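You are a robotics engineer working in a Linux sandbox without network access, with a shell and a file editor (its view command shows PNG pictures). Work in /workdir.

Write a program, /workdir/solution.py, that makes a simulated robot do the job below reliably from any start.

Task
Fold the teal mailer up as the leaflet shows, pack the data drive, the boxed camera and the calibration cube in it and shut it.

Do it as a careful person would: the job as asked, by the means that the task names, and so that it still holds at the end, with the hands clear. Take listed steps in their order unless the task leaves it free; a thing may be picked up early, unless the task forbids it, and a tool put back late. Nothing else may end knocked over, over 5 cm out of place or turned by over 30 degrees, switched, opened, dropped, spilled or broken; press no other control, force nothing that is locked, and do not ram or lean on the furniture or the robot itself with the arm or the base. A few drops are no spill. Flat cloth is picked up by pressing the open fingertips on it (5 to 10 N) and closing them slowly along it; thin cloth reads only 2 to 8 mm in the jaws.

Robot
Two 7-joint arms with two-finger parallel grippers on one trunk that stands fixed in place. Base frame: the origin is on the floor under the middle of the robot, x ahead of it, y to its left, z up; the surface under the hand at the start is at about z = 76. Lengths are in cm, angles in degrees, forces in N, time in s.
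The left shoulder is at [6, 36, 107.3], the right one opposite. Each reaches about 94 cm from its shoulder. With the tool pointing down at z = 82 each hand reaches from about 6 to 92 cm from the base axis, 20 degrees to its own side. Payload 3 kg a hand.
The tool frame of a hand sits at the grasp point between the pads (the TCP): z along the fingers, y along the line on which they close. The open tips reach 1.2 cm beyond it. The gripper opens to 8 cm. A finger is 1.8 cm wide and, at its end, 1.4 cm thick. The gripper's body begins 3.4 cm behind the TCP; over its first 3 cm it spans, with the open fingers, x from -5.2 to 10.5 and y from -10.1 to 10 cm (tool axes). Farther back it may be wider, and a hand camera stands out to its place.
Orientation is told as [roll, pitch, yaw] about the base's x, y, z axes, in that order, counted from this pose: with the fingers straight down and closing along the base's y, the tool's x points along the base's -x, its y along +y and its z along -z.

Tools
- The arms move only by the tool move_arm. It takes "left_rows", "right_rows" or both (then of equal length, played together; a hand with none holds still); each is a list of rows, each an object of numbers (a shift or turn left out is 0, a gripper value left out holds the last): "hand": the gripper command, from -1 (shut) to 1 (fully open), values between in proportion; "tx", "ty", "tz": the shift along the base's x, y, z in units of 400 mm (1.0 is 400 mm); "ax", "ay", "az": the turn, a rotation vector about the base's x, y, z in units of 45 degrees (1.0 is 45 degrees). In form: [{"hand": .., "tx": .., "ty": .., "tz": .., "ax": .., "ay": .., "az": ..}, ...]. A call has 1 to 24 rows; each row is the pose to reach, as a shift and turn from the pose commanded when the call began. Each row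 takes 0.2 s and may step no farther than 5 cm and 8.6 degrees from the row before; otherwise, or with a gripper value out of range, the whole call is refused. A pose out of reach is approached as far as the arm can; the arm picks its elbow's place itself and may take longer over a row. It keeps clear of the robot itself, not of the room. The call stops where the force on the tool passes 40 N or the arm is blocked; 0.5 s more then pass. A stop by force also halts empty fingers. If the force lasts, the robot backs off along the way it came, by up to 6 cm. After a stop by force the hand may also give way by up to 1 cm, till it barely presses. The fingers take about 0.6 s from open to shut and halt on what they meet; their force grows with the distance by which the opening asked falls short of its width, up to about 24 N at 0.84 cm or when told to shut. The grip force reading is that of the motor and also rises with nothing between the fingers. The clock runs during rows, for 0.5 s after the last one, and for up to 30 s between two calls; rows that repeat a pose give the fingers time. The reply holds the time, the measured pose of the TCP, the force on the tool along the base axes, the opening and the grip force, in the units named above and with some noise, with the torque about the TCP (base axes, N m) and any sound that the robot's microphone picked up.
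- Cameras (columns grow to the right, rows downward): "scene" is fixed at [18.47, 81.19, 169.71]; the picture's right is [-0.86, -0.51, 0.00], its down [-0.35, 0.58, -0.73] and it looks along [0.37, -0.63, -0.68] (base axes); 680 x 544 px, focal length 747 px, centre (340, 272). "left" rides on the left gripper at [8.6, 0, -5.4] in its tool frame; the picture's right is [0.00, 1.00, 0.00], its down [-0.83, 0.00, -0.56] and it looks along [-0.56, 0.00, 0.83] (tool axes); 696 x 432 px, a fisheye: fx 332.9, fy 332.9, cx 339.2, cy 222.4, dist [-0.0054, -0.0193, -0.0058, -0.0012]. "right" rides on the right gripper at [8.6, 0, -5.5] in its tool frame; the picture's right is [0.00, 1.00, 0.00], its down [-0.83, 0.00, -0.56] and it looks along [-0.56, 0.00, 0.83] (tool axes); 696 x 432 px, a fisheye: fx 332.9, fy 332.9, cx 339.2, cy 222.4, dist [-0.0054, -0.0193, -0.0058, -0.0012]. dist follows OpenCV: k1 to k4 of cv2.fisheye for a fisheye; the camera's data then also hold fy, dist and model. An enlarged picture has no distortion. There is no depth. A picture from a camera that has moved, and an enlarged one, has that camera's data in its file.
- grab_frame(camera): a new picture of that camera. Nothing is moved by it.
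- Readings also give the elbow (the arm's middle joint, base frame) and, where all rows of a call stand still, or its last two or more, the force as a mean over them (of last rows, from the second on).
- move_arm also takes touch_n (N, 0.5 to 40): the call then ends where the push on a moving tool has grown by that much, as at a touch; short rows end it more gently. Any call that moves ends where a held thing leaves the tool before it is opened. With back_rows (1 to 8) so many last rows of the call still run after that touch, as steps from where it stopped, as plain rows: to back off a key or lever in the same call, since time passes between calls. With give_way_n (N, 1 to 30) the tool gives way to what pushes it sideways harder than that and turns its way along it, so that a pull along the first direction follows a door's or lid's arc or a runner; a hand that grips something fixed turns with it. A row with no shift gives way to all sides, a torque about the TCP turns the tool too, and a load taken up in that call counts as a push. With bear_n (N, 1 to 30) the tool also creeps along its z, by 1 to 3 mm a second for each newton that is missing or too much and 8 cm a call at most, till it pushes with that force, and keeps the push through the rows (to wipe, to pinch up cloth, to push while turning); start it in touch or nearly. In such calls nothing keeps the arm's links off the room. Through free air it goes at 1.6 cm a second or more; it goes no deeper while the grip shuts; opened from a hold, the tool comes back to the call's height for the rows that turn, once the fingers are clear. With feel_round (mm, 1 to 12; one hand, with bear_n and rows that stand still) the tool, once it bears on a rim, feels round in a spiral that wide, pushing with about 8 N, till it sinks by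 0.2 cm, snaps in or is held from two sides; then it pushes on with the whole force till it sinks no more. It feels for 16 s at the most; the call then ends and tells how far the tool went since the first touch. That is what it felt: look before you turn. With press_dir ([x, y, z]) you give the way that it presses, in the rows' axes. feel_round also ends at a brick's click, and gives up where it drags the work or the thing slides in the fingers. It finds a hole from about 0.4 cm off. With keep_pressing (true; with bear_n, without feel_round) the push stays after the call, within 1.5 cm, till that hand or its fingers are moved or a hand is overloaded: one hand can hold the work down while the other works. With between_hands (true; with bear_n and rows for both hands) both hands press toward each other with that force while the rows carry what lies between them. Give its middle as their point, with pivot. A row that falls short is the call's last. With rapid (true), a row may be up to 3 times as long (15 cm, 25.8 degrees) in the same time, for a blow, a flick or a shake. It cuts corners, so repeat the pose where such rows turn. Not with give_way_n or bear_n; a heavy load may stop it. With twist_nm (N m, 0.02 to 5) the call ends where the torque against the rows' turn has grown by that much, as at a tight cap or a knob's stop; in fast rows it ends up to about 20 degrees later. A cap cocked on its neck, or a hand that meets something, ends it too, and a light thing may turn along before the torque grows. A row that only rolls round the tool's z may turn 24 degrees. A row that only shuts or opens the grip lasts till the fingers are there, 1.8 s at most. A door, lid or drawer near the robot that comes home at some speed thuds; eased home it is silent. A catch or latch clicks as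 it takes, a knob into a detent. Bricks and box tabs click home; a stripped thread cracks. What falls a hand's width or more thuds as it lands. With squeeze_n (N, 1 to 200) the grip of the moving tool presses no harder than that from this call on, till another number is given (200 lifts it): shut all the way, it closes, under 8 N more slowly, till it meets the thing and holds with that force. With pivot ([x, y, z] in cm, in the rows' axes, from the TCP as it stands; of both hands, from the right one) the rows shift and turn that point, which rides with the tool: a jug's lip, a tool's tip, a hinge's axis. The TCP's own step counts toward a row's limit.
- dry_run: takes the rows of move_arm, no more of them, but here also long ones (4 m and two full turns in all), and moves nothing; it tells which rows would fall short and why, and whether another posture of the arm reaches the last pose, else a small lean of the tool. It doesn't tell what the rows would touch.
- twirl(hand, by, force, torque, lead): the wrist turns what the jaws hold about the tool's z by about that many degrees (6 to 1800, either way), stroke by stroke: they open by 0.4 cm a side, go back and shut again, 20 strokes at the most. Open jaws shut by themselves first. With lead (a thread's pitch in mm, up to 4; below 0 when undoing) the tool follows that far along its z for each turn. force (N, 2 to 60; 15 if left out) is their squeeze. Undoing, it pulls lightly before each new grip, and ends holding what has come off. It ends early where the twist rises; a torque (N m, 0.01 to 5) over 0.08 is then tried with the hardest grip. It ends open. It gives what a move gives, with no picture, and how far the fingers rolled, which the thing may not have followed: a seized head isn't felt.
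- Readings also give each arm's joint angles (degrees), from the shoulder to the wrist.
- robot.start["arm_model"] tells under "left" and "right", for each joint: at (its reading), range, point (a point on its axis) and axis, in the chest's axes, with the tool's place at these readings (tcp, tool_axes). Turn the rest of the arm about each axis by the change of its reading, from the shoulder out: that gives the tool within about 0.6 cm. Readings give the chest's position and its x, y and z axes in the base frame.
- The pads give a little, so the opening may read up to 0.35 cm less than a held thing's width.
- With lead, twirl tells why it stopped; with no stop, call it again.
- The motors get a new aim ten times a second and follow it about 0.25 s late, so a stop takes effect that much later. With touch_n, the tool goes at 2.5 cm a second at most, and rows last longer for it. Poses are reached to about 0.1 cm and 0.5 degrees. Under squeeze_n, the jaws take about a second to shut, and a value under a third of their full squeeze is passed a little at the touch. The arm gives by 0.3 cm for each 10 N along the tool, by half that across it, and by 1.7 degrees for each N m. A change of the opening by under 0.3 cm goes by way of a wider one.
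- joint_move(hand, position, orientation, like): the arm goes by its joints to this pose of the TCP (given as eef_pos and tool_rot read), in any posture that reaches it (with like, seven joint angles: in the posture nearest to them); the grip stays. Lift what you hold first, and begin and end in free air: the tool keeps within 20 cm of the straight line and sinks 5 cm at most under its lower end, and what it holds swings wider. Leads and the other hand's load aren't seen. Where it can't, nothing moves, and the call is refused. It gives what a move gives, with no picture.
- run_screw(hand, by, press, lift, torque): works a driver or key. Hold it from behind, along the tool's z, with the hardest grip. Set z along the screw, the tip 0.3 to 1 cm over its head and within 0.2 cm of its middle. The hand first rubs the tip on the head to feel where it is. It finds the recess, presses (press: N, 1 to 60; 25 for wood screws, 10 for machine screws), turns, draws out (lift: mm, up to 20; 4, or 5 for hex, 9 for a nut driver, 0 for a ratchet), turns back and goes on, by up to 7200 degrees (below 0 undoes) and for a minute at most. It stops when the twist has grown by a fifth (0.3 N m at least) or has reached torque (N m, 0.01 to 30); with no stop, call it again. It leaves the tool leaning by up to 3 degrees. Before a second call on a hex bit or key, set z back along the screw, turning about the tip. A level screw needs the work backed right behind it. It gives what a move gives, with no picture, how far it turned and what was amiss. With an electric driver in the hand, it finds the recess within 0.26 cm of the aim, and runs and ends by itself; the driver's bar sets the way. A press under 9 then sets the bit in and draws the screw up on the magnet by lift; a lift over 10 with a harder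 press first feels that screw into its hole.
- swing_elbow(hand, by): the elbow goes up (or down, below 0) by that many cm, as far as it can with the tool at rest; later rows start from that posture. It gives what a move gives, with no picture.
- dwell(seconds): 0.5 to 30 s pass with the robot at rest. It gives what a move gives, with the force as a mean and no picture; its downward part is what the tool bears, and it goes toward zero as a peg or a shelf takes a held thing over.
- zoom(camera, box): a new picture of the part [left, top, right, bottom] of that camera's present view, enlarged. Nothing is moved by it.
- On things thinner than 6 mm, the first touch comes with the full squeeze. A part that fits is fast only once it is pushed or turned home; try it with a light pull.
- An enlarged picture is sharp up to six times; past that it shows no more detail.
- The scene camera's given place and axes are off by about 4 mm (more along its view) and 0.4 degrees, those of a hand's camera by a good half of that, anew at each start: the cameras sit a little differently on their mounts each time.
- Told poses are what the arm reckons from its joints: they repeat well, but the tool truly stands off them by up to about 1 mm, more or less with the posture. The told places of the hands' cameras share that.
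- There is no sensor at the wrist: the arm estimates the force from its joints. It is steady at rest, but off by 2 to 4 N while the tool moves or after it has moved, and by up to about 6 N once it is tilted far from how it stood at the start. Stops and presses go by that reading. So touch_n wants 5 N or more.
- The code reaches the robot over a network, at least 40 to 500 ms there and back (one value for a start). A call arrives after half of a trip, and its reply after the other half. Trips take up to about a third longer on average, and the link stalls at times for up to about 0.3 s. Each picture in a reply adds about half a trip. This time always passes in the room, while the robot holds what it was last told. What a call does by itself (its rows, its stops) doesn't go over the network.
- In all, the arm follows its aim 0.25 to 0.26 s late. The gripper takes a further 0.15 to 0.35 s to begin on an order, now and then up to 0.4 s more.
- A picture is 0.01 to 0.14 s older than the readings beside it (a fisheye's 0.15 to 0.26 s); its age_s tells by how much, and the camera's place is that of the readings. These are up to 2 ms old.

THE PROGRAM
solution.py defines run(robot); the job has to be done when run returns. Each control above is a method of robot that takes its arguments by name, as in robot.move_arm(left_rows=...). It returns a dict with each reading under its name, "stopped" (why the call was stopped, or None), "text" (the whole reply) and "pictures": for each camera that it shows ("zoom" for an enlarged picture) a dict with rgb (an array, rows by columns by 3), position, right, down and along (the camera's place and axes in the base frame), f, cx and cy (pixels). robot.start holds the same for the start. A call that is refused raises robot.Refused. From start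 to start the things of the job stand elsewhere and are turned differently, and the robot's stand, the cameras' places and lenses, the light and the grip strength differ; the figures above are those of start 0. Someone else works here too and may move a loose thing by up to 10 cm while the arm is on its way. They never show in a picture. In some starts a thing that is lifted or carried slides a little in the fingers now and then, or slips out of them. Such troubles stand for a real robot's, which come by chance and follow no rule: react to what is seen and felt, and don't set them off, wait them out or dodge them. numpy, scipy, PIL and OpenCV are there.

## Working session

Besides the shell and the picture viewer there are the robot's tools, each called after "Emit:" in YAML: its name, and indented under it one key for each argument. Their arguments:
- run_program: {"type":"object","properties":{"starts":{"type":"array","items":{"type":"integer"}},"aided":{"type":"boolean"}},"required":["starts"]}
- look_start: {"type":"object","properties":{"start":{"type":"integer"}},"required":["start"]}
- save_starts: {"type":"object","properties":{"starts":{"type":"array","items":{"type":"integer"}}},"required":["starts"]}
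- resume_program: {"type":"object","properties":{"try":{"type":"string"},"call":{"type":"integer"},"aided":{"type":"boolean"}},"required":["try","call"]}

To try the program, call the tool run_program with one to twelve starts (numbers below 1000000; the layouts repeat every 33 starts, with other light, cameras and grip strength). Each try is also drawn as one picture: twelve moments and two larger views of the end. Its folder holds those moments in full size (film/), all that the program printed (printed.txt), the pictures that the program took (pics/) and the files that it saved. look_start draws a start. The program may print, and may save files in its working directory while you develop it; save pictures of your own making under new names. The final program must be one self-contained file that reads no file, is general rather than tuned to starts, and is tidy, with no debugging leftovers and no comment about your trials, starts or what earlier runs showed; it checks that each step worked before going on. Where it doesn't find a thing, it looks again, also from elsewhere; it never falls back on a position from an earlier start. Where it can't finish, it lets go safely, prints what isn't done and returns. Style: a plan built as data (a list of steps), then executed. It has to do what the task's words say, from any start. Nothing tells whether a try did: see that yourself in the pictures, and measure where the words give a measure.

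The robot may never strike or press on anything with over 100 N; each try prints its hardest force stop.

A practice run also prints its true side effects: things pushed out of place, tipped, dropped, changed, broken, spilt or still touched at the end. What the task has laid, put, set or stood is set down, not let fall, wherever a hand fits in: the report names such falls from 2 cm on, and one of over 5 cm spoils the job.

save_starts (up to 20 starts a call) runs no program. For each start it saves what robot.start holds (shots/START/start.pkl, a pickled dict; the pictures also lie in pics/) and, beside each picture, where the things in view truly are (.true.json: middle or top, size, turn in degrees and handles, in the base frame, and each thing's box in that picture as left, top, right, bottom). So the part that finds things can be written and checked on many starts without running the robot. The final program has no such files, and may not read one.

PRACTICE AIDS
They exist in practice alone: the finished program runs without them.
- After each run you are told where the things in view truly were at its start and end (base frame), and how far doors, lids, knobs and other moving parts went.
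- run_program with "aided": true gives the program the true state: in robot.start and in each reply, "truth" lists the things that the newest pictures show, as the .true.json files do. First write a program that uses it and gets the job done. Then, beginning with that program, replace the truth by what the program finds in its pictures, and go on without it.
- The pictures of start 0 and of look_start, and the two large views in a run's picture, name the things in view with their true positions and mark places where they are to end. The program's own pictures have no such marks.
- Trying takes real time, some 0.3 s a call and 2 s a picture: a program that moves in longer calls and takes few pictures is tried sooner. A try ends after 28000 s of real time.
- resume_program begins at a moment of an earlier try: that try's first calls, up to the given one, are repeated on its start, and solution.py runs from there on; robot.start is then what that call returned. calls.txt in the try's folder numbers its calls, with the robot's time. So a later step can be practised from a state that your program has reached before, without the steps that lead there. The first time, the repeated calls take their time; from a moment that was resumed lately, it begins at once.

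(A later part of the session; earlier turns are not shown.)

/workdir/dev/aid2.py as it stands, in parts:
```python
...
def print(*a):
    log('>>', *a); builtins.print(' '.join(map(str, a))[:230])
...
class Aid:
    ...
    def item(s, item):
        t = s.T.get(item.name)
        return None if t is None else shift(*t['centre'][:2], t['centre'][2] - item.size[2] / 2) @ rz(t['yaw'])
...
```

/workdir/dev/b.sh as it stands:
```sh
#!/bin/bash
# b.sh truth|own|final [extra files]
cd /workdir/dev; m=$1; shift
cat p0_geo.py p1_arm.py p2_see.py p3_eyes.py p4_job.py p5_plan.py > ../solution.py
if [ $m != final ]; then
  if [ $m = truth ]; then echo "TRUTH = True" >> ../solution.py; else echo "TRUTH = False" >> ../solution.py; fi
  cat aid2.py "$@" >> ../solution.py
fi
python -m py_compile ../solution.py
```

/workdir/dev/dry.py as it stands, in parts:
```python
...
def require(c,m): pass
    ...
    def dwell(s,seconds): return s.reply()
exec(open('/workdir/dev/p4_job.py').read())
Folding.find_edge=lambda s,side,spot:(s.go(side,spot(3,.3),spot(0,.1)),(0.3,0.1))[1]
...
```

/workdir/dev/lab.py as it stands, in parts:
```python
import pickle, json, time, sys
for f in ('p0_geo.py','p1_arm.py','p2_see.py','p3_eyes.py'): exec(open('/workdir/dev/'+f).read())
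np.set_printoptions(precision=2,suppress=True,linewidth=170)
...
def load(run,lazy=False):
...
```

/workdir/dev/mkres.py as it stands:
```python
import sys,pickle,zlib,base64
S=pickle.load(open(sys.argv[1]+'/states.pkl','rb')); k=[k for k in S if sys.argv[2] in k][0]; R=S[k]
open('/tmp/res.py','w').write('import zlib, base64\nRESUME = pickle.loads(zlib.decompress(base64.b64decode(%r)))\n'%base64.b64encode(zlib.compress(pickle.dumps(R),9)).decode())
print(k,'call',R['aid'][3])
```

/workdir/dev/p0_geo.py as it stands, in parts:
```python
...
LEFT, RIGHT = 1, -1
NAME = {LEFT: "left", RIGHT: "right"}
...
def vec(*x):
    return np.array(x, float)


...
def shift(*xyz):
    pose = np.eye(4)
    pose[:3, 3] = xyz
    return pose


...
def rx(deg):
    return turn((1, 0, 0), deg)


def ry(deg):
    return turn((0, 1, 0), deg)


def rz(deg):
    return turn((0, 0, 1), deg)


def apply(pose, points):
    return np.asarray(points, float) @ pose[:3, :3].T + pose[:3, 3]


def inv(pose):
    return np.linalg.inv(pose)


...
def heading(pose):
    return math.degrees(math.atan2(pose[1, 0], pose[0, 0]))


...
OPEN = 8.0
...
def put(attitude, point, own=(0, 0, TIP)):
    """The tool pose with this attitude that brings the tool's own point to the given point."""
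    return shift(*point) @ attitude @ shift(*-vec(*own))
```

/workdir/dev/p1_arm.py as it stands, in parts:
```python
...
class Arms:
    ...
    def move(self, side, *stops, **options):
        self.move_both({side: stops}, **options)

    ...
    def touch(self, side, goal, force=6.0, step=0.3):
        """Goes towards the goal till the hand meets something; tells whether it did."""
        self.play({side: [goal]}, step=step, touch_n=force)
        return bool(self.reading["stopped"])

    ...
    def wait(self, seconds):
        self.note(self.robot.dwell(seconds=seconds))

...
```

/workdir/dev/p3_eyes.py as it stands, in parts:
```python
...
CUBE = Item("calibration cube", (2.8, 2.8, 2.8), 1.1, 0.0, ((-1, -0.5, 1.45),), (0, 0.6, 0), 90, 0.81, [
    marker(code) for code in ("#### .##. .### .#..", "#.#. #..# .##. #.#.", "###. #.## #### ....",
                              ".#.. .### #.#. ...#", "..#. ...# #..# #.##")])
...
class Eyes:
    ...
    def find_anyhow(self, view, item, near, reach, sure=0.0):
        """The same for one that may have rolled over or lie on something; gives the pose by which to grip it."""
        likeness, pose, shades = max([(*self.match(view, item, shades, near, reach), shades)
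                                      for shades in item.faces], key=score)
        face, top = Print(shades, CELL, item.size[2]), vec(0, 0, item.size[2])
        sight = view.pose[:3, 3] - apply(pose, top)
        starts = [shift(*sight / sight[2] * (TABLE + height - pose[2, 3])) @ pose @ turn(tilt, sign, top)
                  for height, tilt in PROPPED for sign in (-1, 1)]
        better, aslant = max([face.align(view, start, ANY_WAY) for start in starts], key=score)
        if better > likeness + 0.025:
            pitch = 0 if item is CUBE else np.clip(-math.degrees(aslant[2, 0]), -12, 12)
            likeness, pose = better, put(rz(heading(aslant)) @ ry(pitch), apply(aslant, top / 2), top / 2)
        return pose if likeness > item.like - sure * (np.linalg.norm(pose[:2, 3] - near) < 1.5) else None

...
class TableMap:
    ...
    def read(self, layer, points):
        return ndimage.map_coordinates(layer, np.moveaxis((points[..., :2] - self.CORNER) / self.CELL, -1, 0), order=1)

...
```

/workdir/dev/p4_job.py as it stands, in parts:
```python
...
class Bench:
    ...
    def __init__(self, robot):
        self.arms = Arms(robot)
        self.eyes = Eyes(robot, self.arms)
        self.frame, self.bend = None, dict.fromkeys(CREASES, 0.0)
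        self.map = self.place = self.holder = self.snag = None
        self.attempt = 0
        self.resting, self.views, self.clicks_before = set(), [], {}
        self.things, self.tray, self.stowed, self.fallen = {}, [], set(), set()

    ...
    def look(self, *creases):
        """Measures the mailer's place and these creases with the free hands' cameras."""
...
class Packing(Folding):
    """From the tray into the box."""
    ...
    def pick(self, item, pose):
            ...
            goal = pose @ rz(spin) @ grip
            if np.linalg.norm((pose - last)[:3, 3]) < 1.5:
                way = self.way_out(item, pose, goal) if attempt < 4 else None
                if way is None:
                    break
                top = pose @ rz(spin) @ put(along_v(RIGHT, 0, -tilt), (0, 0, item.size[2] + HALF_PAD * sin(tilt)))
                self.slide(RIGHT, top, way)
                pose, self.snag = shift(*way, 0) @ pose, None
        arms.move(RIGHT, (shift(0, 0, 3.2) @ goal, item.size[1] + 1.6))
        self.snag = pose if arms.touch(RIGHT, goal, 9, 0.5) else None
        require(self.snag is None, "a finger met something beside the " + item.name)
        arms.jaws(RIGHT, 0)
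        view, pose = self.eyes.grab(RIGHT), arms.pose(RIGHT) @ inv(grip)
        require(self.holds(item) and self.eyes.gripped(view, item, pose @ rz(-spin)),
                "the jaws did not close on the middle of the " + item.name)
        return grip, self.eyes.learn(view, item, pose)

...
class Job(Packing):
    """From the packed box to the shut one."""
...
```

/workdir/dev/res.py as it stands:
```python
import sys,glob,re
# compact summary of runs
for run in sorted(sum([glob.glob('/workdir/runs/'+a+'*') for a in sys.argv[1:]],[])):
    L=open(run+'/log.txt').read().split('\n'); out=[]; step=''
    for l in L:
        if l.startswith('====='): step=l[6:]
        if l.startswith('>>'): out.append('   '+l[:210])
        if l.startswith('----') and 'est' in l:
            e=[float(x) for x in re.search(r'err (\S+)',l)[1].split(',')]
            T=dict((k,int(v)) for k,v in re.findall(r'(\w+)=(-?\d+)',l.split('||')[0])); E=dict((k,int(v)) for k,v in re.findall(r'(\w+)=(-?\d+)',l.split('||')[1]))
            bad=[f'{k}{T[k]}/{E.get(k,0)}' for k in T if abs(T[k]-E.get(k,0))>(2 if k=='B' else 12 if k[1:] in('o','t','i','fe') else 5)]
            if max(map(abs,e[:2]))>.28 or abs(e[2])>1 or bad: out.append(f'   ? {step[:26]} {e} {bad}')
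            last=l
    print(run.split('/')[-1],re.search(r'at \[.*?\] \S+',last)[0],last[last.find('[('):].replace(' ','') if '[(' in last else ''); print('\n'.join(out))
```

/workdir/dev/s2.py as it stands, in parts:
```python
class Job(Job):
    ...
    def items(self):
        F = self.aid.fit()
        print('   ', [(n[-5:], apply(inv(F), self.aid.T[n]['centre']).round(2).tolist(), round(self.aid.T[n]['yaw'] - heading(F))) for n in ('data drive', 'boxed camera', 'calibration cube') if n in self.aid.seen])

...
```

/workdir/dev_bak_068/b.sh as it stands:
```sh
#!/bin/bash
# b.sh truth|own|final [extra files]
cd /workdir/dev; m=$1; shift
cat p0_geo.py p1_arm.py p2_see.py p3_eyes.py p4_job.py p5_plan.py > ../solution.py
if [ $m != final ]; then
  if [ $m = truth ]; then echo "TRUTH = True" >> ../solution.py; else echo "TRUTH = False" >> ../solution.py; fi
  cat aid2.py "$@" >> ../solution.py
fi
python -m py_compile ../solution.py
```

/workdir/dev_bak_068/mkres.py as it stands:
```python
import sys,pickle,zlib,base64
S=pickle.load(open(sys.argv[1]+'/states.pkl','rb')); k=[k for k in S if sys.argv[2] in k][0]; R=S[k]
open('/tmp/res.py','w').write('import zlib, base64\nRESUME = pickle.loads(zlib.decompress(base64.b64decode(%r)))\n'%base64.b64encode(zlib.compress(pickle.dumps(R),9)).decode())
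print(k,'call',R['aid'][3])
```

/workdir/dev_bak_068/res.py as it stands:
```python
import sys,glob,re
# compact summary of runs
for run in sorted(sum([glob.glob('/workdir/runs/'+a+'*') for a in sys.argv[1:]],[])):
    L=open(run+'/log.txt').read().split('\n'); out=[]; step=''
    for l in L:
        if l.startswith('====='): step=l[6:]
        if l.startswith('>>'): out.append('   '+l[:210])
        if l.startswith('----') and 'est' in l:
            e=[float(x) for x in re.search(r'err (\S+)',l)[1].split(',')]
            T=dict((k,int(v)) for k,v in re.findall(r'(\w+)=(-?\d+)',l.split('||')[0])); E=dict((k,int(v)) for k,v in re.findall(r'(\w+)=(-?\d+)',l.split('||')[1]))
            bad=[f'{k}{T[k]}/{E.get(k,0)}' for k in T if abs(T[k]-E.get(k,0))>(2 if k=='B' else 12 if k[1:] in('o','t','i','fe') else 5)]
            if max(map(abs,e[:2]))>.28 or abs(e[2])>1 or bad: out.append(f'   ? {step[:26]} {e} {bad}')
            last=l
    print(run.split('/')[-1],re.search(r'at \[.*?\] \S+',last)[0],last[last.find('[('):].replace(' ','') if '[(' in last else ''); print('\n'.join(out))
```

```bash
cd /workdir/dev; cp -r /workdir/dev /workdir/dev_bak_078; python - <<'E'
import re
p='p3_eyes.py'; s=open(p).read()
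old='''            pitch = 0 if item is CUBE else np.clip(-math.degrees(aslant[2, 0]), -12, 12)
            likeness, pose = better, put(rz(heading(aslant)) @ ry(pitch), apply(aslant, top / 2), top / 2)
'''
new='''            most = 0 if item is CUBE else vec(12, 16 * (item.size[2] - item.depth))     # a finger may meet the table
            pitch, roll = np.clip(np.degrees(aslant[2, :2]) * (-1, 1), -most, most)
            likeness, pose = better, put(rz(heading(aslant)) @ ry(pitch) @ rx(roll), apply(aslant, top / 2), top / 2)
'''
assert old in s; open(p,'w').write(s.replace(old,new))
p='p4_job.py'; s=open(p).read()
old='''        arms.move(RIGHT, (shift(0, 0, 3.2) @ goal, item.size[1] + 1.6))
        self.snag = pose if arms.touch(RIGHT, goal, 9, 0.5) else None
        require(self.snag is None, "a finger met something beside the " + item.name)
'''
new='''        arms.move(RIGHT, (shift(*3.2 * pose[:3, 2]) @ goal, item.size[1] + 1.6))
        self.snag = pose
        require(not arms.touch(RIGHT, goal, 9, 0.5), "a finger met something beside the " + item.name)
'''
assert old in s; s=s.replace(old,new)
old='''                "the jaws did not close on the middle of the " + item.name)
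'''
new=old+'''        self.snag = None
'''
assert old in s; s=s.replace(old,new)
open(p,'w').write(s)
E
awk 'length>120{print FILENAME": "FNR}' p[0-5]*.py; grep -n "STAGED\|^>>" /workdir/runs/078_start88/log.txt | cut -c1-170; sed -n 1,200p aid2.py | grep -n "RESUME" ; grep -c . /workdir/runs/078_start88/calls.txt
```

```text
219:>> STAGED data drive 19 26 [ -3.13 -19.8    0.9 ] tilt 0
252:>> STAGED data drive 7 26 [  4.64 -26.78   1.3 ] tilt 0
278:>> STAGED data drive 2 26 [  6.78 -28.85   1.3 ] tilt 0
304:>> STAGED data drive 0 26 [  7.03 -30.84   1.3 ] tilt 0
360:>> STAGED boxed camera 18 30 [ -0.3 -24.    2.5] tilt 0
385:>> STAGED boxed camera 16 30 [  0.35 -26.29   2.1 ] tilt 5
411:>> pack the boxed camera: a finger met something beside the boxed camera
437:>> pack the boxed camera: a finger met something beside the boxed camera
463:>> pack the boxed camera: a finger met something beside the boxed camera
495:>> STAGED boxed camera 26 30 [ -1.79 -17.04   1.9 ] tilt 25
516:>> pack the boxed camera: the jaws did not close on the middle of the boxed camera
537:>> pack the boxed camera: the jaws did not close on the middle of the boxed camera
558:>> pack the boxed camera: the jaws did not close on the middle of the boxed camera
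579:>> pack the boxed camera: the jaws did not close on the middle of the boxed camera
600:>> pack the boxed camera: the jaws did not close on the middle of the boxed camera
621:>> pack the boxed camera: the jaws did not close on the middle of the boxed camera
642:>> pack the boxed camera: the jaws did not close on the middle of the boxed camera
663:>> pack the boxed camera: the jaws did not close on the middle of the boxed camera
684:>> pack the boxed camera: the jaws did not close on the middle of the boxed camera
705:>> pack the boxed camera: the jaws did not close on the middle of the boxed camera
716:>> Not done: pack the boxed camera; pack the calibration cube; fold the left wing in; fold the right wing in; bend the tuck; shut the lid with the tuck inside
123:RESUME = None
127:    global RESUME
128:    if RESUME:
129:        if step.text != RESUME['step']: return True
130:        R, RESUME = RESUME, None
671
```

```bash
cd /workdir/dev; cat aid2.py | cut -c1-220
```

```text
# DEV SHIM
import pickle, builtins, traceback
np.set_printoptions(precision=2, suppress=True, linewidth=190)
LOG = open('log.txt', 'w')
def log(*a): builtins.print(*a, file=LOG, flush=True)
def print(*a):
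    log('>>', *a); builtins.print(' '.join(map(str, a))[:230])
TN = {'front': 'front wall', 'back': 'back wall', 'lid': 'lid', 'tuck': 'tuck'}
for _s in (1, -1):
    for _k, _n in (('front ear', 'front ear'), ('back ear', 'back ear'), ('wing', 'lid wing'), ('outer', 'outer wall'), ('top', 'wall top'), ('inner', 'inner wall')):
        TN[_k, _s] = NAME[_s] + ' ' + _n
SHORT = {k: (k[0].upper() if isinstance(k, str) else 'LR'[k[1] < 0] + ''.join(w[0] for w in k[0].split())) for k in TN}
SHORT['lid'] = 'Lid'
PIV = {'front ear': -8.62, 'back ear': 8.62, 'wing': 16.78}
class Aid:
    def __init__(s): s.T = {}; s.ang = {}; s.seen = {}; s.frame = np.eye(4); s.n = 0; s.data = []; s.snaps = []; s.qs = []; s.job = None; s.step = ''
    def take(s, r):
        if 'truth' not in r: return
        s.seen = {t['name']: t for t in r['truth']}; s.T.update(s.seen)
        for k, n in TN.items():
            for t in r['truth']:
                if t['name'] == 'teal mailer ' + n or (k == 'tuck' and 'tuck' in t['name']): s.ang[k] = t.get('now', 0); s.seen[k] = t
        s.fit()
    def fit(s):
        if 'teal mailer' not in s.seen: return s.frame
        m = s.T['teal mailer']; P = unfold(s.ang); a = []; b = []
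        for k, (par, pt, ax, _) in PANELS.items():
            if k in s.seen and (par == 'base' or par in s.seen and abs(s.ang.get(par, 0)) < 0.3 and abs(P[par][2, 2] - 1) < 1e-4 and s.seen[k]['pivot'][2] < 76.5):
                a.append((PIV.get(k[0], pt[0]), pt[1])); b.append(s.seen[k]['pivot'][:2])
        yaw = m['yaw'] + 90; c = vec(*m['centre'][:2])
        if len(a) >= 2 and not m.get('tilt'):
            a = np.array(a); b = np.array(b); da = a - a.mean(0); db = b - b.mean(0)
            yaw = math.degrees(math.atan2((da[:, 0] * db[:, 1] - da[:, 1] * db[:, 0]).sum(), (da * db).sum()))
            c = np.mean(b, 0) - rz(yaw)[:2, :2] @ np.mean(a, 0)
        s.frame = shift(*c, 76.0) @ rz(yaw)
        return s.frame
    def angles(s, ang=None):
        ang = s.ang if ang is None else ang
        return ' '.join(f"{SHORT[k]}{'=' if k in s.seen or ang is not s.ang else '?'}{ang[k]:.0f}" for k in TN if abs(ang.get(k, 0)) > 2.4)
    def item(s, item):
        t = s.T.get(item.name)
        return None if t is None else shift(*t['centre'][:2], t['centre'][2] - item.size[2] / 2) @ rz(t['yaw'])
    def call(s, name, kw, r):
        s.n += 1; s.take(r); j = s.job
        if 'left_eef_pos' not in r or j is None or j.frame is None: return
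        j.arms.reading = r; G = j.frame
        fr = [f.name for f in traceback.extract_stack() if f.name in vars(Folding) or f.name in vars(Packing) or f.name in vars(Job) or f.name in ('press', 'look', 'unhold', 'let_go', 'survey', 'slide')]
        out = f"#{s.n} {r['time']:.0f}s {fr[-1] if fr else ''} {name[:5] if name != 'move_arm' else ''}"
        for h in NAME:
            if NAME[h] + '_rows' in kw or kw.get('hand') == NAME[h] or j.holder == h:
                out += f" {'LR'[h<0]}{apply(inv(G), j.arms.pose(h)[:3,3]).round(1)} F{(G[:3,:3].T@j.arms.force(h)).round(0)} g{j.arms.width(h):.2f} q6:{j.arms.joints(h)[5]:.0f}"
        (ca, ra), (cb, rb) = (j.arms.links[h].balls(j.arms.joints(h)) for h in NAME); cl = (np.linalg.norm(ca[:, None] - cb, axis=2) - ra[:, None] - rb).min()
        if cl < 9: out += f" cl{cl:.1f}"
        if 'reach' in r['text']: out += f" q{j.arms.joints(1).round()}{j.arms.joints(-1).round()}"
        d = inv(G) @ s.frame; out += f" | {s.angles()} | d{d[0,3]:.2f},{d[1,3]:.2f},{heading(d):.1f}"
        if s.T.get('teal mailer', {}).get('tilt'): out += f" tilt{s.T['teal mailer']['tilt']}"
        if fr and fr[-1] in ('pack', 'pick', 'seat', 'put_back', 'lower'):
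            for it in (DRIVE, CAMERA, CUBE):
                if it.name in s.seen and np.linalg.norm((s.item(it) - j.arms.pose(RIGHT))[:3, 3]) < 4.5:
                    out += f" inhand{apply(inv(j.arms.pose(RIGHT)), s.T[it.name]['centre'])} t{s.T[it.name].get('tilt')}"
        if r.get('stopped'): out += ' STOP ' + r['stopped'][:110]
        for l in r['text'].split('\n'):
            if l.startswith('heard') or 'reach' in l: out += ' ' + l[:200]
        log(out.replace('. ', ' ').replace('.]', ']').replace('[ ', '[').replace('  ', ' '))
        s.qs.append((s.n, j.arms.joints(1), j.arms.joints(-1), 'other arm' in r['text']))
        s.snaps.append((str(s.n), s.frame, dict(s.ang), {h: (j.arms.pose(h), j.arms.width(h)) for h in NAME}, {k: v for k, v in s.T.items() if 'foot_top_z' in v}))
    def save(s):
        pickle.dump(s.qs, open('qs.pkl', 'wb')); pickle.dump(s.snaps, open('snaps.pkl', 'wb')); pickle.dump(s.data, open('data.pkl', 'wb'))
AID = Aid()
class Spy:
    def __init__(s, robot): s.r = robot; s.start = robot.start; s.Refused = robot.Refused; AID.take(robot.start)
    def __getattr__(s, name):
        def f(**kw):
            r = getattr(s.r, name)(**kw); AID.call(name, kw, r); return r
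        return f
RealEyes = Eyes
_align = Print.align
def align(*a):
    r = _align(*a); SCORES.append(r); return r
SCORES = []; Print.align = align
class Eyes(RealEyes):
    def grab(s, side=None):
        v = RealEyes.grab(s, side); j = AID.job
        fr = [f.name for f in traceback.extract_stack()][-3:-1]
        v.record = dict(n=AID.n, step=AID.step, by=fr, side=side, camera={k: x for k, x in v.picture.items() if k != 'rgb'}, balls=s.arms.balls(), mount=s.errors.get(side), hinges=v.hinges, frame=AID.frame, ang=dict(AID.
                        seen=[k for k in AID.seen], things={k: t for k, t in AID.T.items() if 'foot_top_z' in t}, belief=(j.frame, dict(j.bend)), tools={h: s.arms.pose(h) for h in NAME})
        AID.data.append(v.record)
        return v
    def measure(s, views, frame, bend, creases):
        for v in views: v.record.update(frame=AID.frame, ang=dict(AID.ang), creases=creases)
        if TRUTH: return AID.frame, {**bend, **AID.ang}
        st = RealEyes.measure(s, views, frame, bend, creases)
        if st is None: log('>> MEASURE FAILED')
        return st
    def confirms(s, view, frame, bend):
        ok = RealEyes.confirms(view, frame, bend); d = np.linalg.norm((AID.frame - frame)[:2, 3])
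        if ok != (d < 1): log('>> CONFIRMS', ok, 'at', d)
        return d < 1 if TRUTH else ok
    def find_anyhow(s, view, item, near, reach, *a):
        p = RealEyes.find_anyhow(s, view, item, near, reach, *a); s.score = max(x[0] for x in SCORES[-12:]); return s.report(p, item, reach)
    def find(s, view, item, near, reach):
        p = RealEyes.find(s, view, item, near, reach); s.score = max(x[0] for x in SCORES[-4:]); return s.report(p, item, reach)
    def report(s, p, item, reach):
        T = AID.item(item)
        if p is not None and T is not None:
            d = inv(T) @ p; log('   find', item.name, reach, round(s.score, 2), d[:3, 3], round(wrap(heading(d), 180), 1), 'pitch', round(-p[2, 0] * 57), AID.T[item.name].get('tilt'))
            if np.linalg.norm(d[:2, 3]) > 0.6: log('>> FOUND OFF', item.name, reach, s.score, d[:3, 3])
        else: log('   find', item.name, reach, round(s.score, 2), p is not None)
        return p
    def gripped(s, view, item, pose):
        ok = RealEyes.gripped(view, item, pose); log('   gripped', ok, round(SCORES[-1][0], 2), (SCORES[-1][1] - pose)[:3, 3]); return ok
    def held(s, view, face, pose):
        p = RealEyes.held(view, face, pose); s.score = SCORES[-1][0]
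        if p is not None:
            d = inv(pose) @ p; log('>> slid' if np.linalg.norm(d[:3, 3]) > .4 else '   held', round(s.score, 2), d[:3, 3], rotvec(np.eye(4), d))
        else: log('>> HELD LOST', s.score)
        return p
real_run, real_carry, real_init = run, carry_out, Bench.__init__
def init(s, robot): real_init(s, robot); AID.job = s
Bench.__init__ = init
RESUME = None
STATES = {}
def plain(k): return k.name if isinstance(k, Item) else k
def carry_out(job, step, refused):
    global RESUME
    if RESUME:
        if step.text != RESUME['step']: return True
        R, RESUME = RESUME, None
        job.frame, job.bend, job.place, job.holder, job.resting, job.clicks_before = R['job']
        job.things = {it: R['things'][it.name] for it in (DRIVE, CAMERA, CUBE) if it.name in R['things']}
        job.map = TableMap.__new__(TableMap); job.map.__dict__.update(R['map'])
        job.eyes.__dict__.update(R['eyes']); job.arms.aim, job.arms.gap, job.arms.clicks = R['arms']
        AID.T, AID.ang, AID.frame, AID.n = R['aid']; job.arms.reading = {**R['reading'], **job.arms.reading}
    if job.map is not None:
        import copy
        STATES[step.text] = copy.deepcopy(dict(step=step.text, job=(job.frame, job.bend, job.place, job.holder, job.resting, job.clicks_before), things={k.name: v for k, v in job.things.items()},
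            map={k: v.astype(np.float16).astype(np.float32) for k, v in vars(job.map).items()}, eyes={k: v for k, v in vars(job.eyes).items() if k not in ('robot', 'arms')}, arms=(job.arms.aim, job.arms.gap, job.arms.cli
            reading={k: v for k, v in job.arms.reading.items() if k not in ('pictures', 'truth')}))
        pickle.dump(STATES, open('states.pkl', 'wb'))
    AID.step = step.text; log('=====', step.text); ok = real_carry(job, step, refused); AID.save()
    if job.frame is not None:
        d = inv(AID.frame) @ job.frame
        log('----', ok, 'at', AID.frame[:2, 3], round(heading(AID.frame), 1), f'err {d[0,3]:.2f},{d[1,3]:.2f},{heading(d):.1f}', 'true', AID.angles(), '|| est', AID.angles(job.bend), [(it.name[-4:], apply(inv(AID.frame),
    return ok
def run(robot):
    try: real_run(Spy(robot))
    finally: AID.save()
```

```bash
cd /workdir/dev; sed -n 493,516p /workdir/runs/078_start88/log.txt | cut -c1-150; python mkres.py /workdir/runs/078_start88 'boxed camera'; sed -n 380,440p /workdir/runs/078_start88/log.txt | grep -n "find\|slide\|STOP\|STAGED" | cut -c1-130
```

```text
#471 942s  R[-3.1 -17.4  7.2] F[-1 0 -1] g5.06 q6:52 | F=88 B=86 Lfe?90 Lbe?90 Lo?90 Lt?88 Li?91 Rfe=90 Rbe=90 Ro=90 Rt=85 Ri=94 | d0.05,0.05,-0.2
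#472 943s dwell | F=88 B=86 Lfe?90 Lbe?90 Lo?90 Lt?88 Li?91 Rfe=90 Rbe=90 Ro=90 Rt=85 Ri=94 | d0.05,0.05,-0.2
>> STAGED boxed camera 26 30 [ -1.79 -17.04   1.9 ] tilt 25
#473 944s let_go L[-2 27.2 23.2] F[-1 1 -2] g7.98 q6:65 | F=88 B=86 Lfe?90 Lbe?90 Lo?90 Lt?88 Li?91 Rfe=90 Rbe=90 Ro=90 Rt=85 Ri=94 | d0.05,0.05,-0.2
#474 945s let_go L[-2 28.4 30.1] F[-1 1 -4] g7.98 q6:74 | F=88 B=86 Lfe?90 Lbe?90 Lo?90 Lt?88 Li?91 Rfe=90 Rbe=90 Ro=90 Rt=85 Ri=94 | d0.05,0.05,-0.2
#475 946s let_go L[-2 28.4 30.2] F[-0 1 -2] g7.98 q6:74 | F=88 B=86 Lfe?90 Lbe?90 Lo?90 Lt?88 Li?91 Rfe=90 Rbe=90 Ro=90 Rt=85 Ri=94 | d0.05,0.05,-0.2
#476 947s let_go R[-3.1 -17.4  7.2] F[-1 0 -0] g6.55 q6:52 | F=88 B=86 Lfe?90 Lbe?90 Lo?90 Lt?88 Li?91 Rfe=90 Rbe=90 Ro=90 Rt=85 Ri=94 | d0.05,0.05,-0
#477 949s let_go R[-4.6 -17  14 ] F[-0 -1 -1] g6.55 q6:56 | F=88 B=86 Lfe?90 Lbe?90 Lo?90 Lt?88 Li?91 Rfe=90 Rbe=90 Ro=90 Rt=85 Ri=94 | d0.05,0.05,-0.
#478 950s let_go R[-4.6 -17  30 ] F[-0 -1 0] g6.55 q6:68 | F=88 B?86 Lfe?90 Lbe?90 Lo?90 Lt=88 Li?91 Rfe=90 Rbe=90 Ro=90 Rt=85 Ri=94 | d0.06,0.04,-0.2
#479 953s look L[3 11.5 37.9] F[-1 1 -2] g7.98 q6:76 R[ 3 -11.5 37.8] F[1 -2 -1] g7.96 q6:86 | F?88 B?86 Lfe?90 Lbe=90 Lo?90 Lt=88 Li=91 Rfe?90 Rbe=90
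   find boxed camera 8 0.51 False
   find boxed camera 8 0.57 False
#482 958s  L[-2 27.2 23.2] F[0 -1 -1] g7.98 q6:65 | F=88 B?86 Lfe=90 Lbe=90 Lo=90 Lt=88 Li=91 Rfe?90 Rbe?90 Ro?90 Rt=85 Ri?94 | d0.05,0.09,0.3
#483 961s find R[-9 -17.6 30.6] F[-1 -1 -0] g7.96 q6:70 | F?88 B?86 Lfe=90 Lbe=90 Lo=90 Lt=88 Li=91 Rfe=90 Rbe?90 Ro=90 Rt=85 Ri?94 | d0.01,0.05,0.1
   find boxed camera 24 0.92 [0.17 0.01 0.39] -0.4 pitch -1 25
   find calibration cube 18 0.97 [ 0.09 -0.01 -0.02] 0.0 pitch 0 0
#485 966s pick R[-2.9 -17.2 26.4] F[0 -0 0] g7.96 q6:66 | F?88 B?86 Lfe?90 Lbe?90 Lo=90 Lt=88 Li?91 Rfe=90 Rbe=90 Ro=90 Rt=85 Ri=94 | d0.01,0.05,0.1
#486 968s pick R[-2.9 -17.1 12.5] F[-1 -1 -1] g7.96 q6:54 | F=88 B=86 Lfe?90 Lbe?90 Lo?90 Lt?88 Li?91 Rfe=90 Rbe=90 Ro=90 Rt=85 Ri=94 | d0.06,0.05,-0.
   find boxed camera 11 0.95 [0.11 0.08 0.36] -0.3 pitch -2 25
#488 973s pick R[-2.8 -17.2  6.7] F[0 0 -1] g5.17 q6:50 | F=88 B=86 Lfe?90 Lbe?90 Lo?90 Lt?88 Li?91 Rfe=90 Rbe=90 Ro=90 Rt=85 Ri=94 | d0.06,0.05,-0.2
#489 976s pick R[-2.8 -17.2  3.5] F[-0 -1 -2] g5.17 q6:48 | F=88 B=86 Lfe?90 Lbe?90 Lo?90 Lt?88 Li?91 Rfe=90 Rbe=90 Ro=90 Rt=85 Ri=94 | d0.06,0.05,-0.
#490 977s pick R[-2.7 -17.2  3.5] F[-1 1 1] g3.91 q6:48 | F=88 B=86 Lfe?90 Lbe?90 Lo?90 Lt?88 Li?91 Rfe=90 Rbe=90 Ro=90 Rt=85 Ri=94 | d0.06,0.05,-0.2 
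   gripped False 0.45 [-0.53  0.27  0.01]
>> pack the boxed camera: the jaws did not close on the middle of the boxed camera
pack the boxed camera call 333
6:>> STAGED boxed camera 16 30 [  0.35 -26.29   2.1 ] tilt 5
14:   find boxed camera 8 0.5 False
15:   find boxed camera 8 0.55 False
17:#381 760s find R[-6.3 -26.6 30.6] F[0 0 -0] g7.98 q6:73 | F?88 B?86 Lfe=90 Lbe=90 Lo=90 Lt=88 Li=91 Rfe=90 Rbe?90 Ro?90 Rt=85 R
18:   find boxed camera 24 0.94 [0.14 0.18 0.12] 0.2 pitch -6 5
19:   find calibration cube 18 0.97 [ 0.17 -0.03 -0.02] 0.4 pitch 0 0
22:   find boxed camera 11 0.95 [0.16 0.12 0.27] 0.2 pitch -6 5
23:#386 774s slide R[ 0.4 -26.5  6.5] F[0 -1 0] g0.00 q6:54 | F?88 B?86 Lfe=90 Lbe?90 Lo=90 Lt=88 Li?91 Rfe=90 Rbe=90 Ro=90 Rt=85 
24:#387 778s slide R[ 0.4 -26.4  4.7] F[-0 -1 0] g0.00 q6:52 | F?88 B=86 Lfe?90 Lbe?90 Lo=90 Lt=88 Li?91 Rfe=90 Rbe=90 Ro=90 Rt=85
25:#388 780s slide R[-0.7 -24.5  4.7] F[2 -2 3] g0.00 q6:52 | F=88 B=86 Lfe?90 Lbe?90 Lo?90 Lt=88 Li?91 Rfe=90 Rbe=90 Ro=90 Rt=85 
26:#389 781s slide R[-0.7 -24.5  6.5] F[-0 -0 -1] g0.00 q6:53 | F=88 B=86 Lfe?90 Lbe?90 Lo?90 Lt=88 Li?91 Rfe=90 Rbe=90 Ro=90 Rt=8
27:#390 782s slide R[-0.7 -24.4 13.5] F[1 -0 -1] g0.00 q6:59 | F?88 B?86 Lfe?90 Lbe?90 Lo?90 Lt=88 Li?91 Rfe=90 Rbe=90 Ro=90 Rt=85
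29:   find boxed camera 11 0.95 [0.23 0.05 0.17] -0.1 pitch -6 5
31:#394 790s pick R[-1.6 -24.4  4.4] F[-0 0 -1] g5.21 q6:51 | F=88 B=86 Lfe?90 Lbe?90 Lo?90 Lt=88 Li?91 Rfe=90 Rbe=90 Ro=90 Rt=85 
40:   find boxed camera 8 0.51 False
41:   find boxed camera 8 0.57 False
43:#405 810s find R[-6.7 -24.7 30.5] F[1 -0 -0] g8.00 q6:72 | F?88 B?86 Lfe=90 Lbe=90 Lo=90 Lt=88 Li=91 Rfe=90 Rbe?90 Ro?90 Rt=85 
44:   find boxed camera 24 0.94 [-0.34  0.1  -0.42] -0.4 pitch 0 5
45:   find calibration cube 18 0.97 [ 0.16  0.01 -0.02] -0.5 pitch 0 0
48:   find boxed camera 11 0.96 [0.17 0.07 0.16] -0.0 pitch -5 5
49:#410 823s slide R[-0.5 -24.7  6.3] F[-0 -1 0] g0.00 q6:52 | F=88 B=86 Lfe?90 Lbe?90 Lo?90 Lt=88 Li?91 Rfe=90 Rbe=90 Ro=90 Rt=85
50:#411 827s slide R[-0.4 -24.6  4.7] F[-1 1 1] g0.00 q6:51 | F=88 B=86 Lfe?90 Lbe?90 Lo?90 Lt=88 Li?91 Rfe=90 Rbe=90 Ro=90 Rt=85 
51:#412 829s slide R[-0.6 -22.6  4.7] F[-1 -2 6] g0.00 q6:52 | F=88 B=86 Lfe?90 Lbe?90 Lo?90 Lt?88 Li?91 Rfe=90 Rbe=90 Ro=90 Rt=85
52:#413 830s slide R[-0.5 -22.7  6.5] F[-0 -1 -1] g0.00 q6:53 | F=88 B=86 Lfe?90 Lbe?90 Lo?90 Lt?88 Li?91 Rfe=90 Rbe=90 Ro=90 Rt=8
53:#414 831s slide R[-0.5 -22.7 13.5] F[0 -0 -0] g0.00 q6:58 | F?88 B?86 Lfe?90 Lbe?90 Lo?90 Lt=88 Li?91 Rfe=90 Rbe=90 Ro=90 Rt=85
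55:   find boxed camera 11 0.95 [0.14 0.02 0.15] -0.8 pitch -5 5
57:#418 840s pick R[-1.6 -22.7  4.5] F[-1 -1 0] g5.21 q6:51 | F=88 B=86 Lfe?90 Lbe?90 Lo?90 Lt=88 Li?91 Rfe=90 Rbe=90 Ro=90 Rt=85 
```

```bash
cd /workdir/dev; sed -n '410,411p;436,437p;462,463p' /workdir/runs/078_start88/log.txt | sed 's/| F.*| d/| d/' | cut -c1-200; python - <<'E'
import pickle,numpy as np
np.set_printoptions(precision=2,suppress=True)
D=pickle.load(open('/workdir/runs/078_start88/data.pkl','rb'))
for r in D:
    if r['n'] in (384,385,392,393,416,417) :
        F=np.linalg.inv(r['frame'])
        print(r['n'],r['by'],{k[:12]:((F@np.r_[t['centre'],1])[:3].round(1),round(t['yaw']-np.degrees(np.arctan2(r['frame'][1,0],r['frame'][0,0])))) for k,t in r['things'].items() if any(w in k for w in ('camera','cube','tray'))})
E
```

```text
#394 790s pick R[-1.6 -24.4  4.4] F[-0 0 -1] g5.21 q6:51 | d0.05,0.06,-0.2 inhand[-0.93 -0.04 2.32] t5 STOP stopped in row 7 (right hand): the force on the tool changed by as much as was asked; the co
>> pack the boxed camera: a finger met something beside the boxed camera
#418 840s pick R[-1.6 -22.7  4.5] F[-1 -1 0] g5.21 q6:51 | d0.04,0.04,-0.2 inhand[-0.85 -0.06 2.36] t5 STOP stopped in row 7 (right hand): the force on the tool changed by as much as was asked; the co
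>> pack the boxed camera: a finger met something beside the boxed camera
#442 888s pick R[-1.7 -21.6  4.4] F[-0 0 1] g5.19 q6:51 | d0.06,0.04,-0.2 inhand[-0.85 0.13 2.28] t5 STOP stopped in row 7 (right hand): the force on the tool changed by as much as was asked; the comm
>> pack the boxed camera: a finger met something beside the boxed camera
385 ['staged', 'pick'] {'boxed camera': (array([  0.3, -26.4,   2.1]), 179), 'calibration ': (array([  0.5, -30.9,   1.8]), -71), 'post tray': (array([  7.4, -30.2,   0.6]), -83)}
392 ['staged', 'pick'] {'boxed camera': (array([ -0.6, -24.6,   2.1]), 179), 'calibration ': (array([ -0.5, -29.3,   1.8]), -71), 'post tray': (array([  6.4, -28.7,   0.6]), -83)}
416 ['staged', 'pick'] {'boxed camera': (array([ -0.7, -22.9,   2.1]), 178), 'calibration ': (array([ -0.9, -27.8,   1.8]), -73), 'post tray': (array([  6.1, -27.3,   0.6]), -86)}
```

```bash
cd /workdir/dev; cat > x_res.py <<'E'
real_pack = Packing.pack
FIRST = [1]
def first(self, item):
    if FIRST:
        FIRST.pop(); self.arms.wait(0.5); self.resting = set()
        self.arms.aim = {s: self.arms.pose(s) for s in NAME}; self.arms.gap = {s: OPEN for s in NAME}
        self.look(); self.fallen.add(item); self.things[item] = self.frame @ shift(-2, -17, 0)
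    return real_pack(self, item)
Packing.pack = first
def stop(self, *a): raise ValueError('end of test')
Job.wing = stop
E
./b.sh own /tmp/res.py x_res.py; sed -n '478,482p' /workdir/runs/078_start88/calls.txt | cut -c1-100
```

```text
478 950.0 s move_arm
479 953.4 s move_arm
480 953.5 s grab_frame
481 953.6 s grab_frame
482 958.0 s move_arm
```

Emit:
resume_program:
  try: "078_start88"
  call: 479
  aided: true

```text
start 88: the program ran to its end; ended at 1114 s after 92 calls; force stops 0; side effects: data drive was let fall 4 cm into its place; picture: runs/079_start88/film.png
truly, at the start (base frame, cm): teal mailer middle [45.3, 26.3, 76.1], turned -105.0 degrees; data drive middle [58.6, -3.6, 77.3], turned -89.0 degrees; teal mailer inside top [45.7, 26.2, 76.3], turned -105.0 degrees; boxed camera middle [66.1, -3.0, 77.7], turned -82.0 degrees; calibration cube middle [51.6, -4.2, 77.8], turned -73.0 degrees; teal mailer back wall middle [53.6, 24.0, 76.1], turned to -0.0 degrees (shut 90.0, open 0.0); teal mailer left back ear middle [56.5, 35.1, 76.1], turned to 0.0 degrees (shut 90.0, open 0.0); teal mailer left outer wall middle [48.6, 38.1, 76.1], turned to -0.0 degrees (shut 90.0, open 0.0); teal mailer left wall top middle [49.5, 41.2, 76.1], turned to 0.0 degrees (shut 90.0, open 0.0); teal mailer lid middle [61.7, 21.8, 76.1], turned to -0.0 degrees (shut 90.0, open 0.0); teal mailer left lid wing middle [64.5, 31.7, 76.1], turned to 0.0 degrees (shut 90.0, open 0.0); teal mailer front wall middle [37.1, 28.6, 76.1], turned to 0.0 degrees (shut 90.0, open 0.0); teal mailer right inner wall middle [40.4, 8.3, 76.1], turned to 0.0 degrees (shut 90.0, open 0.0); teal mailer left front ear middle [40.3, 39.6, 76.1], turned to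 -0.0 degrees (shut 90.0, open 0.0); teal mailer left inner wall middle [50.3, 44.3, 76.1], turned to 0.0 degrees (shut 90.0, open 0.0); teal mailer right back ear middle [50.4, 13.0, 76.1], turned to 0.0 degrees (shut 90.0, open 0.0)
truly, at the end (base frame, cm): teal mailer middle [52.4, 26.4, 76.1], turned -91.0 degrees; data drive middle [56.1, 0.9, 77.3], turned -147.0 degrees; teal mailer inside top [52.8, 26.4, 76.3], turned -91.0 degrees; boxed camera middle [52.7, 29.8, 77.6], turned 179.0 degrees; calibration cube middle [51.3, 25.8, 77.7], turned -91.0 degrees; teal mailer tuck flap middle [59.3, 26.3, 95.4], turned to 0.8 degrees (shut 90.0, open 0.0); teal mailer right lid wing middle [58.6, 16.0, 87.5], turned to -0.0 degrees (shut 90.0, open 0.0); teal mailer left lid wing middle [59.0, 36.6, 87.5], turned to 0.6 degrees (shut 90.0, open 0.0); teal mailer lid middle [58.8, 26.3, 87.4], turned to 0.6 degrees (shut 90.0, open 0.0); teal mailer right wall top middle [52.3, 17.4, 82.0], turned to 88.6 degrees (shut 90.0, open 0.0); teal mailer left wall top middle [52.6, 35.5, 82.0], turned to 88.9 degrees (shut 90.0, open 0.0); teal mailer right back ear middle [55.6, 17.4, 79.1], turned to 89.5 degrees (shut 90.0, open 0.0); teal mailer left back ear middle [56.0, 35.4, 79.1], turned to 89.5 degrees (shut 90.0, open 0.0); teal mailer right outer wall middle [52.2, 17.1, 79.1], turned to 89.5 degrees (shut 90.0, open 0.0); teal mailer right inner wall middle [52.3, 17.8, 79.1], turned to 90.7 degrees (shut 90.0, open 0.0); teal mailer left outer wall middle [52.6, 35.8, 79.1], turned to 89.5 degrees (shut 90.0, open 0.0)
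truly, parts that move: teal mailer back wall turns from 90 (shut) to 0 (open) degrees: -0 at the start, -0 to 148.1 on the way, 86 at the end; teal mailer left back ear turns from 90 (shut) to 0 (open) degrees: 0 at the start, -13.3 to 160.2 on the way, 89.5 at the end; teal mailer left outer wall turns from 90 (shut) to 0 (open) degrees: -0 at the start, -0 to 90.6 on the way, 89.5 at the end; teal mailer left wall top turns from 90 (shut) to 0 (open) degrees: 0 at the start, -0.5 to 89 on the way, 88.9 at the end; teal mailer lid turns from 90 (shut) to 0 (open) degrees: -0 at the start, -0.4 to 12.5 on the way, 0.6 at the end; teal mailer left lid wing turns from 90 (shut) to 0 (open) degrees: 0 at the start, 0 to 0.7 on the way, 0.6 at the end; teal mailer front wall turns from 90 (shut) to 0 (open) degrees: 0 at the start, -0.1 to 146.2 on the way, 88 at the end; teal mailer right inner wall turns from 90 (shut) to 0 (open) degrees: 0 at the start, 0 to 105.6 on the way, 90.7 at the end
pack the boxed camera: a finger met something beside the boxed camera
fold the left wing in: end of test
Not done: fold the left wing in; fold the right wing in; bend the tuck; shut the lid with the tuck inside
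```

View /workdir/runs/079_start88/film.png

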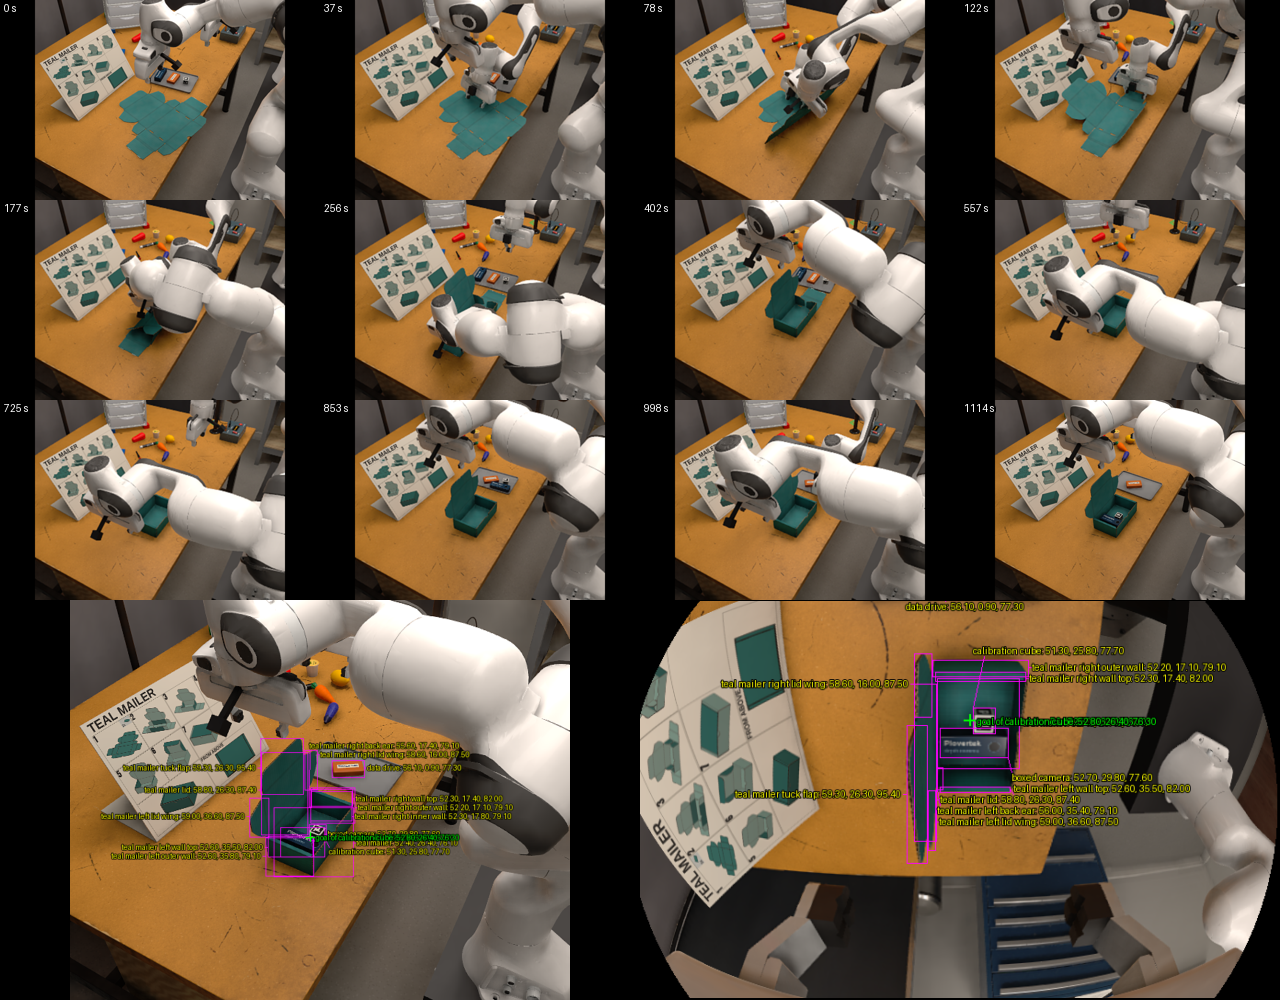

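```bash
cd /workdir/dev; sed 's/| F.*| d/| d/' /workdir/runs/079_start88/log.txt | cut -c1-150 | head -40; echo; sed -n 304,340p /workdir/runs/078_start88/log.txt | sed 's/| F.*| d/| d/' | cut -c1-150 | tail -16; sed -n 336,340p /workdir/runs/078_start88/log.txt | grep -- ---- | cut -c200-
```

```text
===== pack the boxed camera
#334 957s dwell | d0.03,0.01,0.4
#335 958s look L[3 11.6 37.9] F[0 0 -2] g7.98 q6:76 R[ 2.9 -11.5 37.9] F[-1 -1 -2] g8.00 q6:86 | d0.03,0.06,0.1
#338 962s pack L[-2 27.2 23.1] F[-1 -1 -2] g7.98 q6:64 | d0.07,0.07,0.3
#339 966s find R[-8 -17.1 30.6] F[1 -1 -0] g8.00 q6:71 | d0.01,0.02,0.0
   find boxed camera 24 0.85 [-0.07  0.06 -0.02] -0.4 pitch 0 0
   find calibration cube 18 0.97 [ 0.1  -0.   -0.02] -0.1 pitch 0 0
#341 970s pick R[-3.2 -22.4 25.8] F[-1 0 -1] g8.00 q6:61 | d0.01,0.07,-0.2
#342 972s pick R[-3.1 -22.5 11.8] F[-0 0 -1] g8.00 q6:49 | d0.04,0.02,-0.3
   find boxed camera 11 0.95 [-0.11  0.04 -0.02] -0.5 pitch 0 0
#344 979s slide R[-2.3 -22.5  5.8] F[-1 -0 -1] g0.00 q6:46 | d0.04,0.03,-0.2
#345 982s slide R[-2.2 -22.4  4.3] F[-0 -1 -0] g0.00 q6:45 | d0.04,0.03,-0.2 STOP stopped in row 13 (right hand): the force on the tool changed by as 
#346 984s slide R[-2.2 -21  4.3] F[-0 -3 6] g0.00 q6:46 | d0.04,0.03,-0.2
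#347 985s slide R[-2.3 -20.9  6.1] F[1 -1 0] g0.00 q6:46 | d0.04,0.03,-0.2
#348 986s slide R[-2.3 -21  13.1] F[0 -0 -0] g0.00 q6:51 | d0.04,0.02,-0.3
#349 987s pick R[-3 -21  11.8] F[-1 -0 0] g7.96 q6:50 | d0.04,0.03,-0.2
   find boxed camera 11 0.95 [-0.15  0.04 -0.02] 0.1 pitch 0 0
#351 992s pick R[-2.9 -21.3  6 ] F[-1 -1 -1] g5.25 q6:46 | d0.04,0.03,-0.2
#352 994s pick R[-3 -21.2  4.4] F[-1 -0 -1] g5.25 q6:46 | d0.04,0.03,-0.2 inhand[-0.49 0.05 2.78] t0 STOP stopped in row 5 (right hand): the force on 
>> pack the boxed camera: a finger met something beside the boxed camera
#353 995s let_go L[-2 27.2 23.2] F[-0 -1 -1] g7.98 q6:64 | d0.04,0.03,-0.2
#354 996s let_go L[-2 28.5 30.1] F[1 1 -3] g7.98 q6:74 | d0.04,0.03,-0.2
#355 997s let_go L[-2 28.5 30.1] F[1 1 -3] g7.98 q6:74 | d0.04,0.03,-0.2
#356 998s let_go R[-3 -21.2  4.4] F[-1 -1 -1] g6.74 q6:45 | d0.04,0.03,-0.2
#357 1000s let_go R[-3.7 -21.3 11.3] F[0 0 -1] g6.74 q6:49 | d0.04,0.03,-0.2
#358 1001s let_go R[-3.8 -21.3 29.9] F[0 -1 -0] g6.74 q6:65 | d0.01,0.02,0.0
#359 1004s look L[3 11.5 37.9] F[2 -1 -1] g7.98 q6:76 R[ 3 -11.6 37.8] F[0 -2 -1] g8.00 q6:86 | d0.01,0.07,-0.2
   find boxed camera 8 0.49 False
   find boxed camera 8 0.52 False
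#362 1009s pack L[-2 27.3 23.2] F[-1 -2 -1] g7.98 q6:64 | d0.03,0.07,0.4
#363 1012s find R[-8 -21.4 30.6] F[1 -1 -1] g8.00 q6:69 | d-0.03,0.02,0.1
   find boxed camera 24 0.85 [-0.07  0.07 -0.02] 0.2 pitch 0 0
   find calibration cube 18 0.97 [ 0.07  0.07 -0.02] 0.2 pitch 0 0
#365 1017s pick R[-3.1 -21.3 25.8] F[-2 -2 -1] g8.00 q6:61 | d-0.03,0.07,-0.1
#366 1019s pick R[-3 -21.3 11.7] F[-1 -1 -1] g8.00 q6:49 | d0.01,0.03,-0.2
   find boxed camera 11 0.94 [-0.17  0.03 -0.02] 0.0 pitch 0 0
#368 1026s slide R[-2.2 -21.3  5.8] F[-0 -1 0] g0.00 q6:45 | d0.01,0.03,-0.2
#369 1029s slide R[-2.2 -21.3  4.3] F[-0 -1 -0] g0.00 q6:45 | d0.01,0.03,-0.2 STOP stopped in row 14 (right hand): the force on the tool changed by as
#370 1031s slide R[-3.6 -20.9  4.3] F[3 -1 4] g0.00 q6:44 | d0.01,0.03,-0.2
#371 1032s slide R[-3.7 -20.8  6.1] F[0 -1 -1] g0.00 q6:45 | d0.01,0.03,-0.2

   gripped True 0.98 [ 0.03  0.06 -0.  ]
#317 646s pack R[ 7.2 -31.3  5.8] F[-0 -0 -1] g4.47 q6:59 | d0.05,0.03,0.1 inhand[-0.44 -0.01 0.72] t0
#318 650s pack R[-3.6 -19.5  5.8] F[-1 -1 -2] g4.47 q6:51 | d0.10,0.02,-0.2 inhand[-0.54 -0.02 0.74] t0
#319 651s seat R[-3.6 -19.5  5.8] F[-0 -1 -2] g4.47 q6:51 | d0.10,0.02,-0.2 inhand[-0.53 -0.02 0.8 ] t0
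   held 0.98 [-0.    0.   -0.01] [ 0.    0.19 -0.  ]
#321 655s pack R[-2.6 -2.9 8.9] F[1 -0 -2] g4.47 q6:66 | d0.10,0.02,-0.2 inhand[-0.53 -0.06 0.76] t1
#322 656s pack L[-2 27.2 23.2] F[2 0 -3] g7.98 q6:68 | d0.10,0.02,-0.2 inhand[-0.53 -0.06 0.78] t1
#324 657s seat R[-2.6 -2.9 8.9] F[1 -0 -1] g4.47 q6:66 | d0.10,0.02,-0.2 inhand[-0.53 -0.06 0.78] t1
   held 0.98 [0.04 0.   0.02] [-0.   -0.08  0.  ]
#326 660s lower R[-0.2 -2.8 8.9] F[1 -0 -1] g4.47 q6:68 | d0.10,0.02,-0.2 inhand[-0.51 0.02 0.76] t0
#327 663s lower R[-0.2 -2.8 3.1] F[-0 0 -1] g4.47 q6:64 | d0.07,0.03,0.0 inhand[-0.47 0.03 0.79] t0
#328 664s pack R[-0.1 -2.8 3.1] F[-0 1 -1] g5.06 q6:64 | d0.07,0.03,0.0 inhand[-0.45 -0.07 1.9 ] t0
#329 666s pack R[-3.1 -2.9 11 ] F[0 -0 -0] g5.06 q6:68 | d0.10,0.02,-0.2
#330 668s pack R[-8.5 -3.9 23.6] F[1 -0 0] g5.06 q6:74 | d0.10,0.02,-0.2
#331 671s look L[3 11.5 37.9] F[0 -1 -1] g7.98 q6:78 R[ 3.1 -11.4 37.8] F[0 -0 -0] g7.98 q6:87 | d0.05,-0.02,0.4
   find data drive 8 0.98 [ 0.   -0.09  0.08] -0.3 pitch 0 0
```

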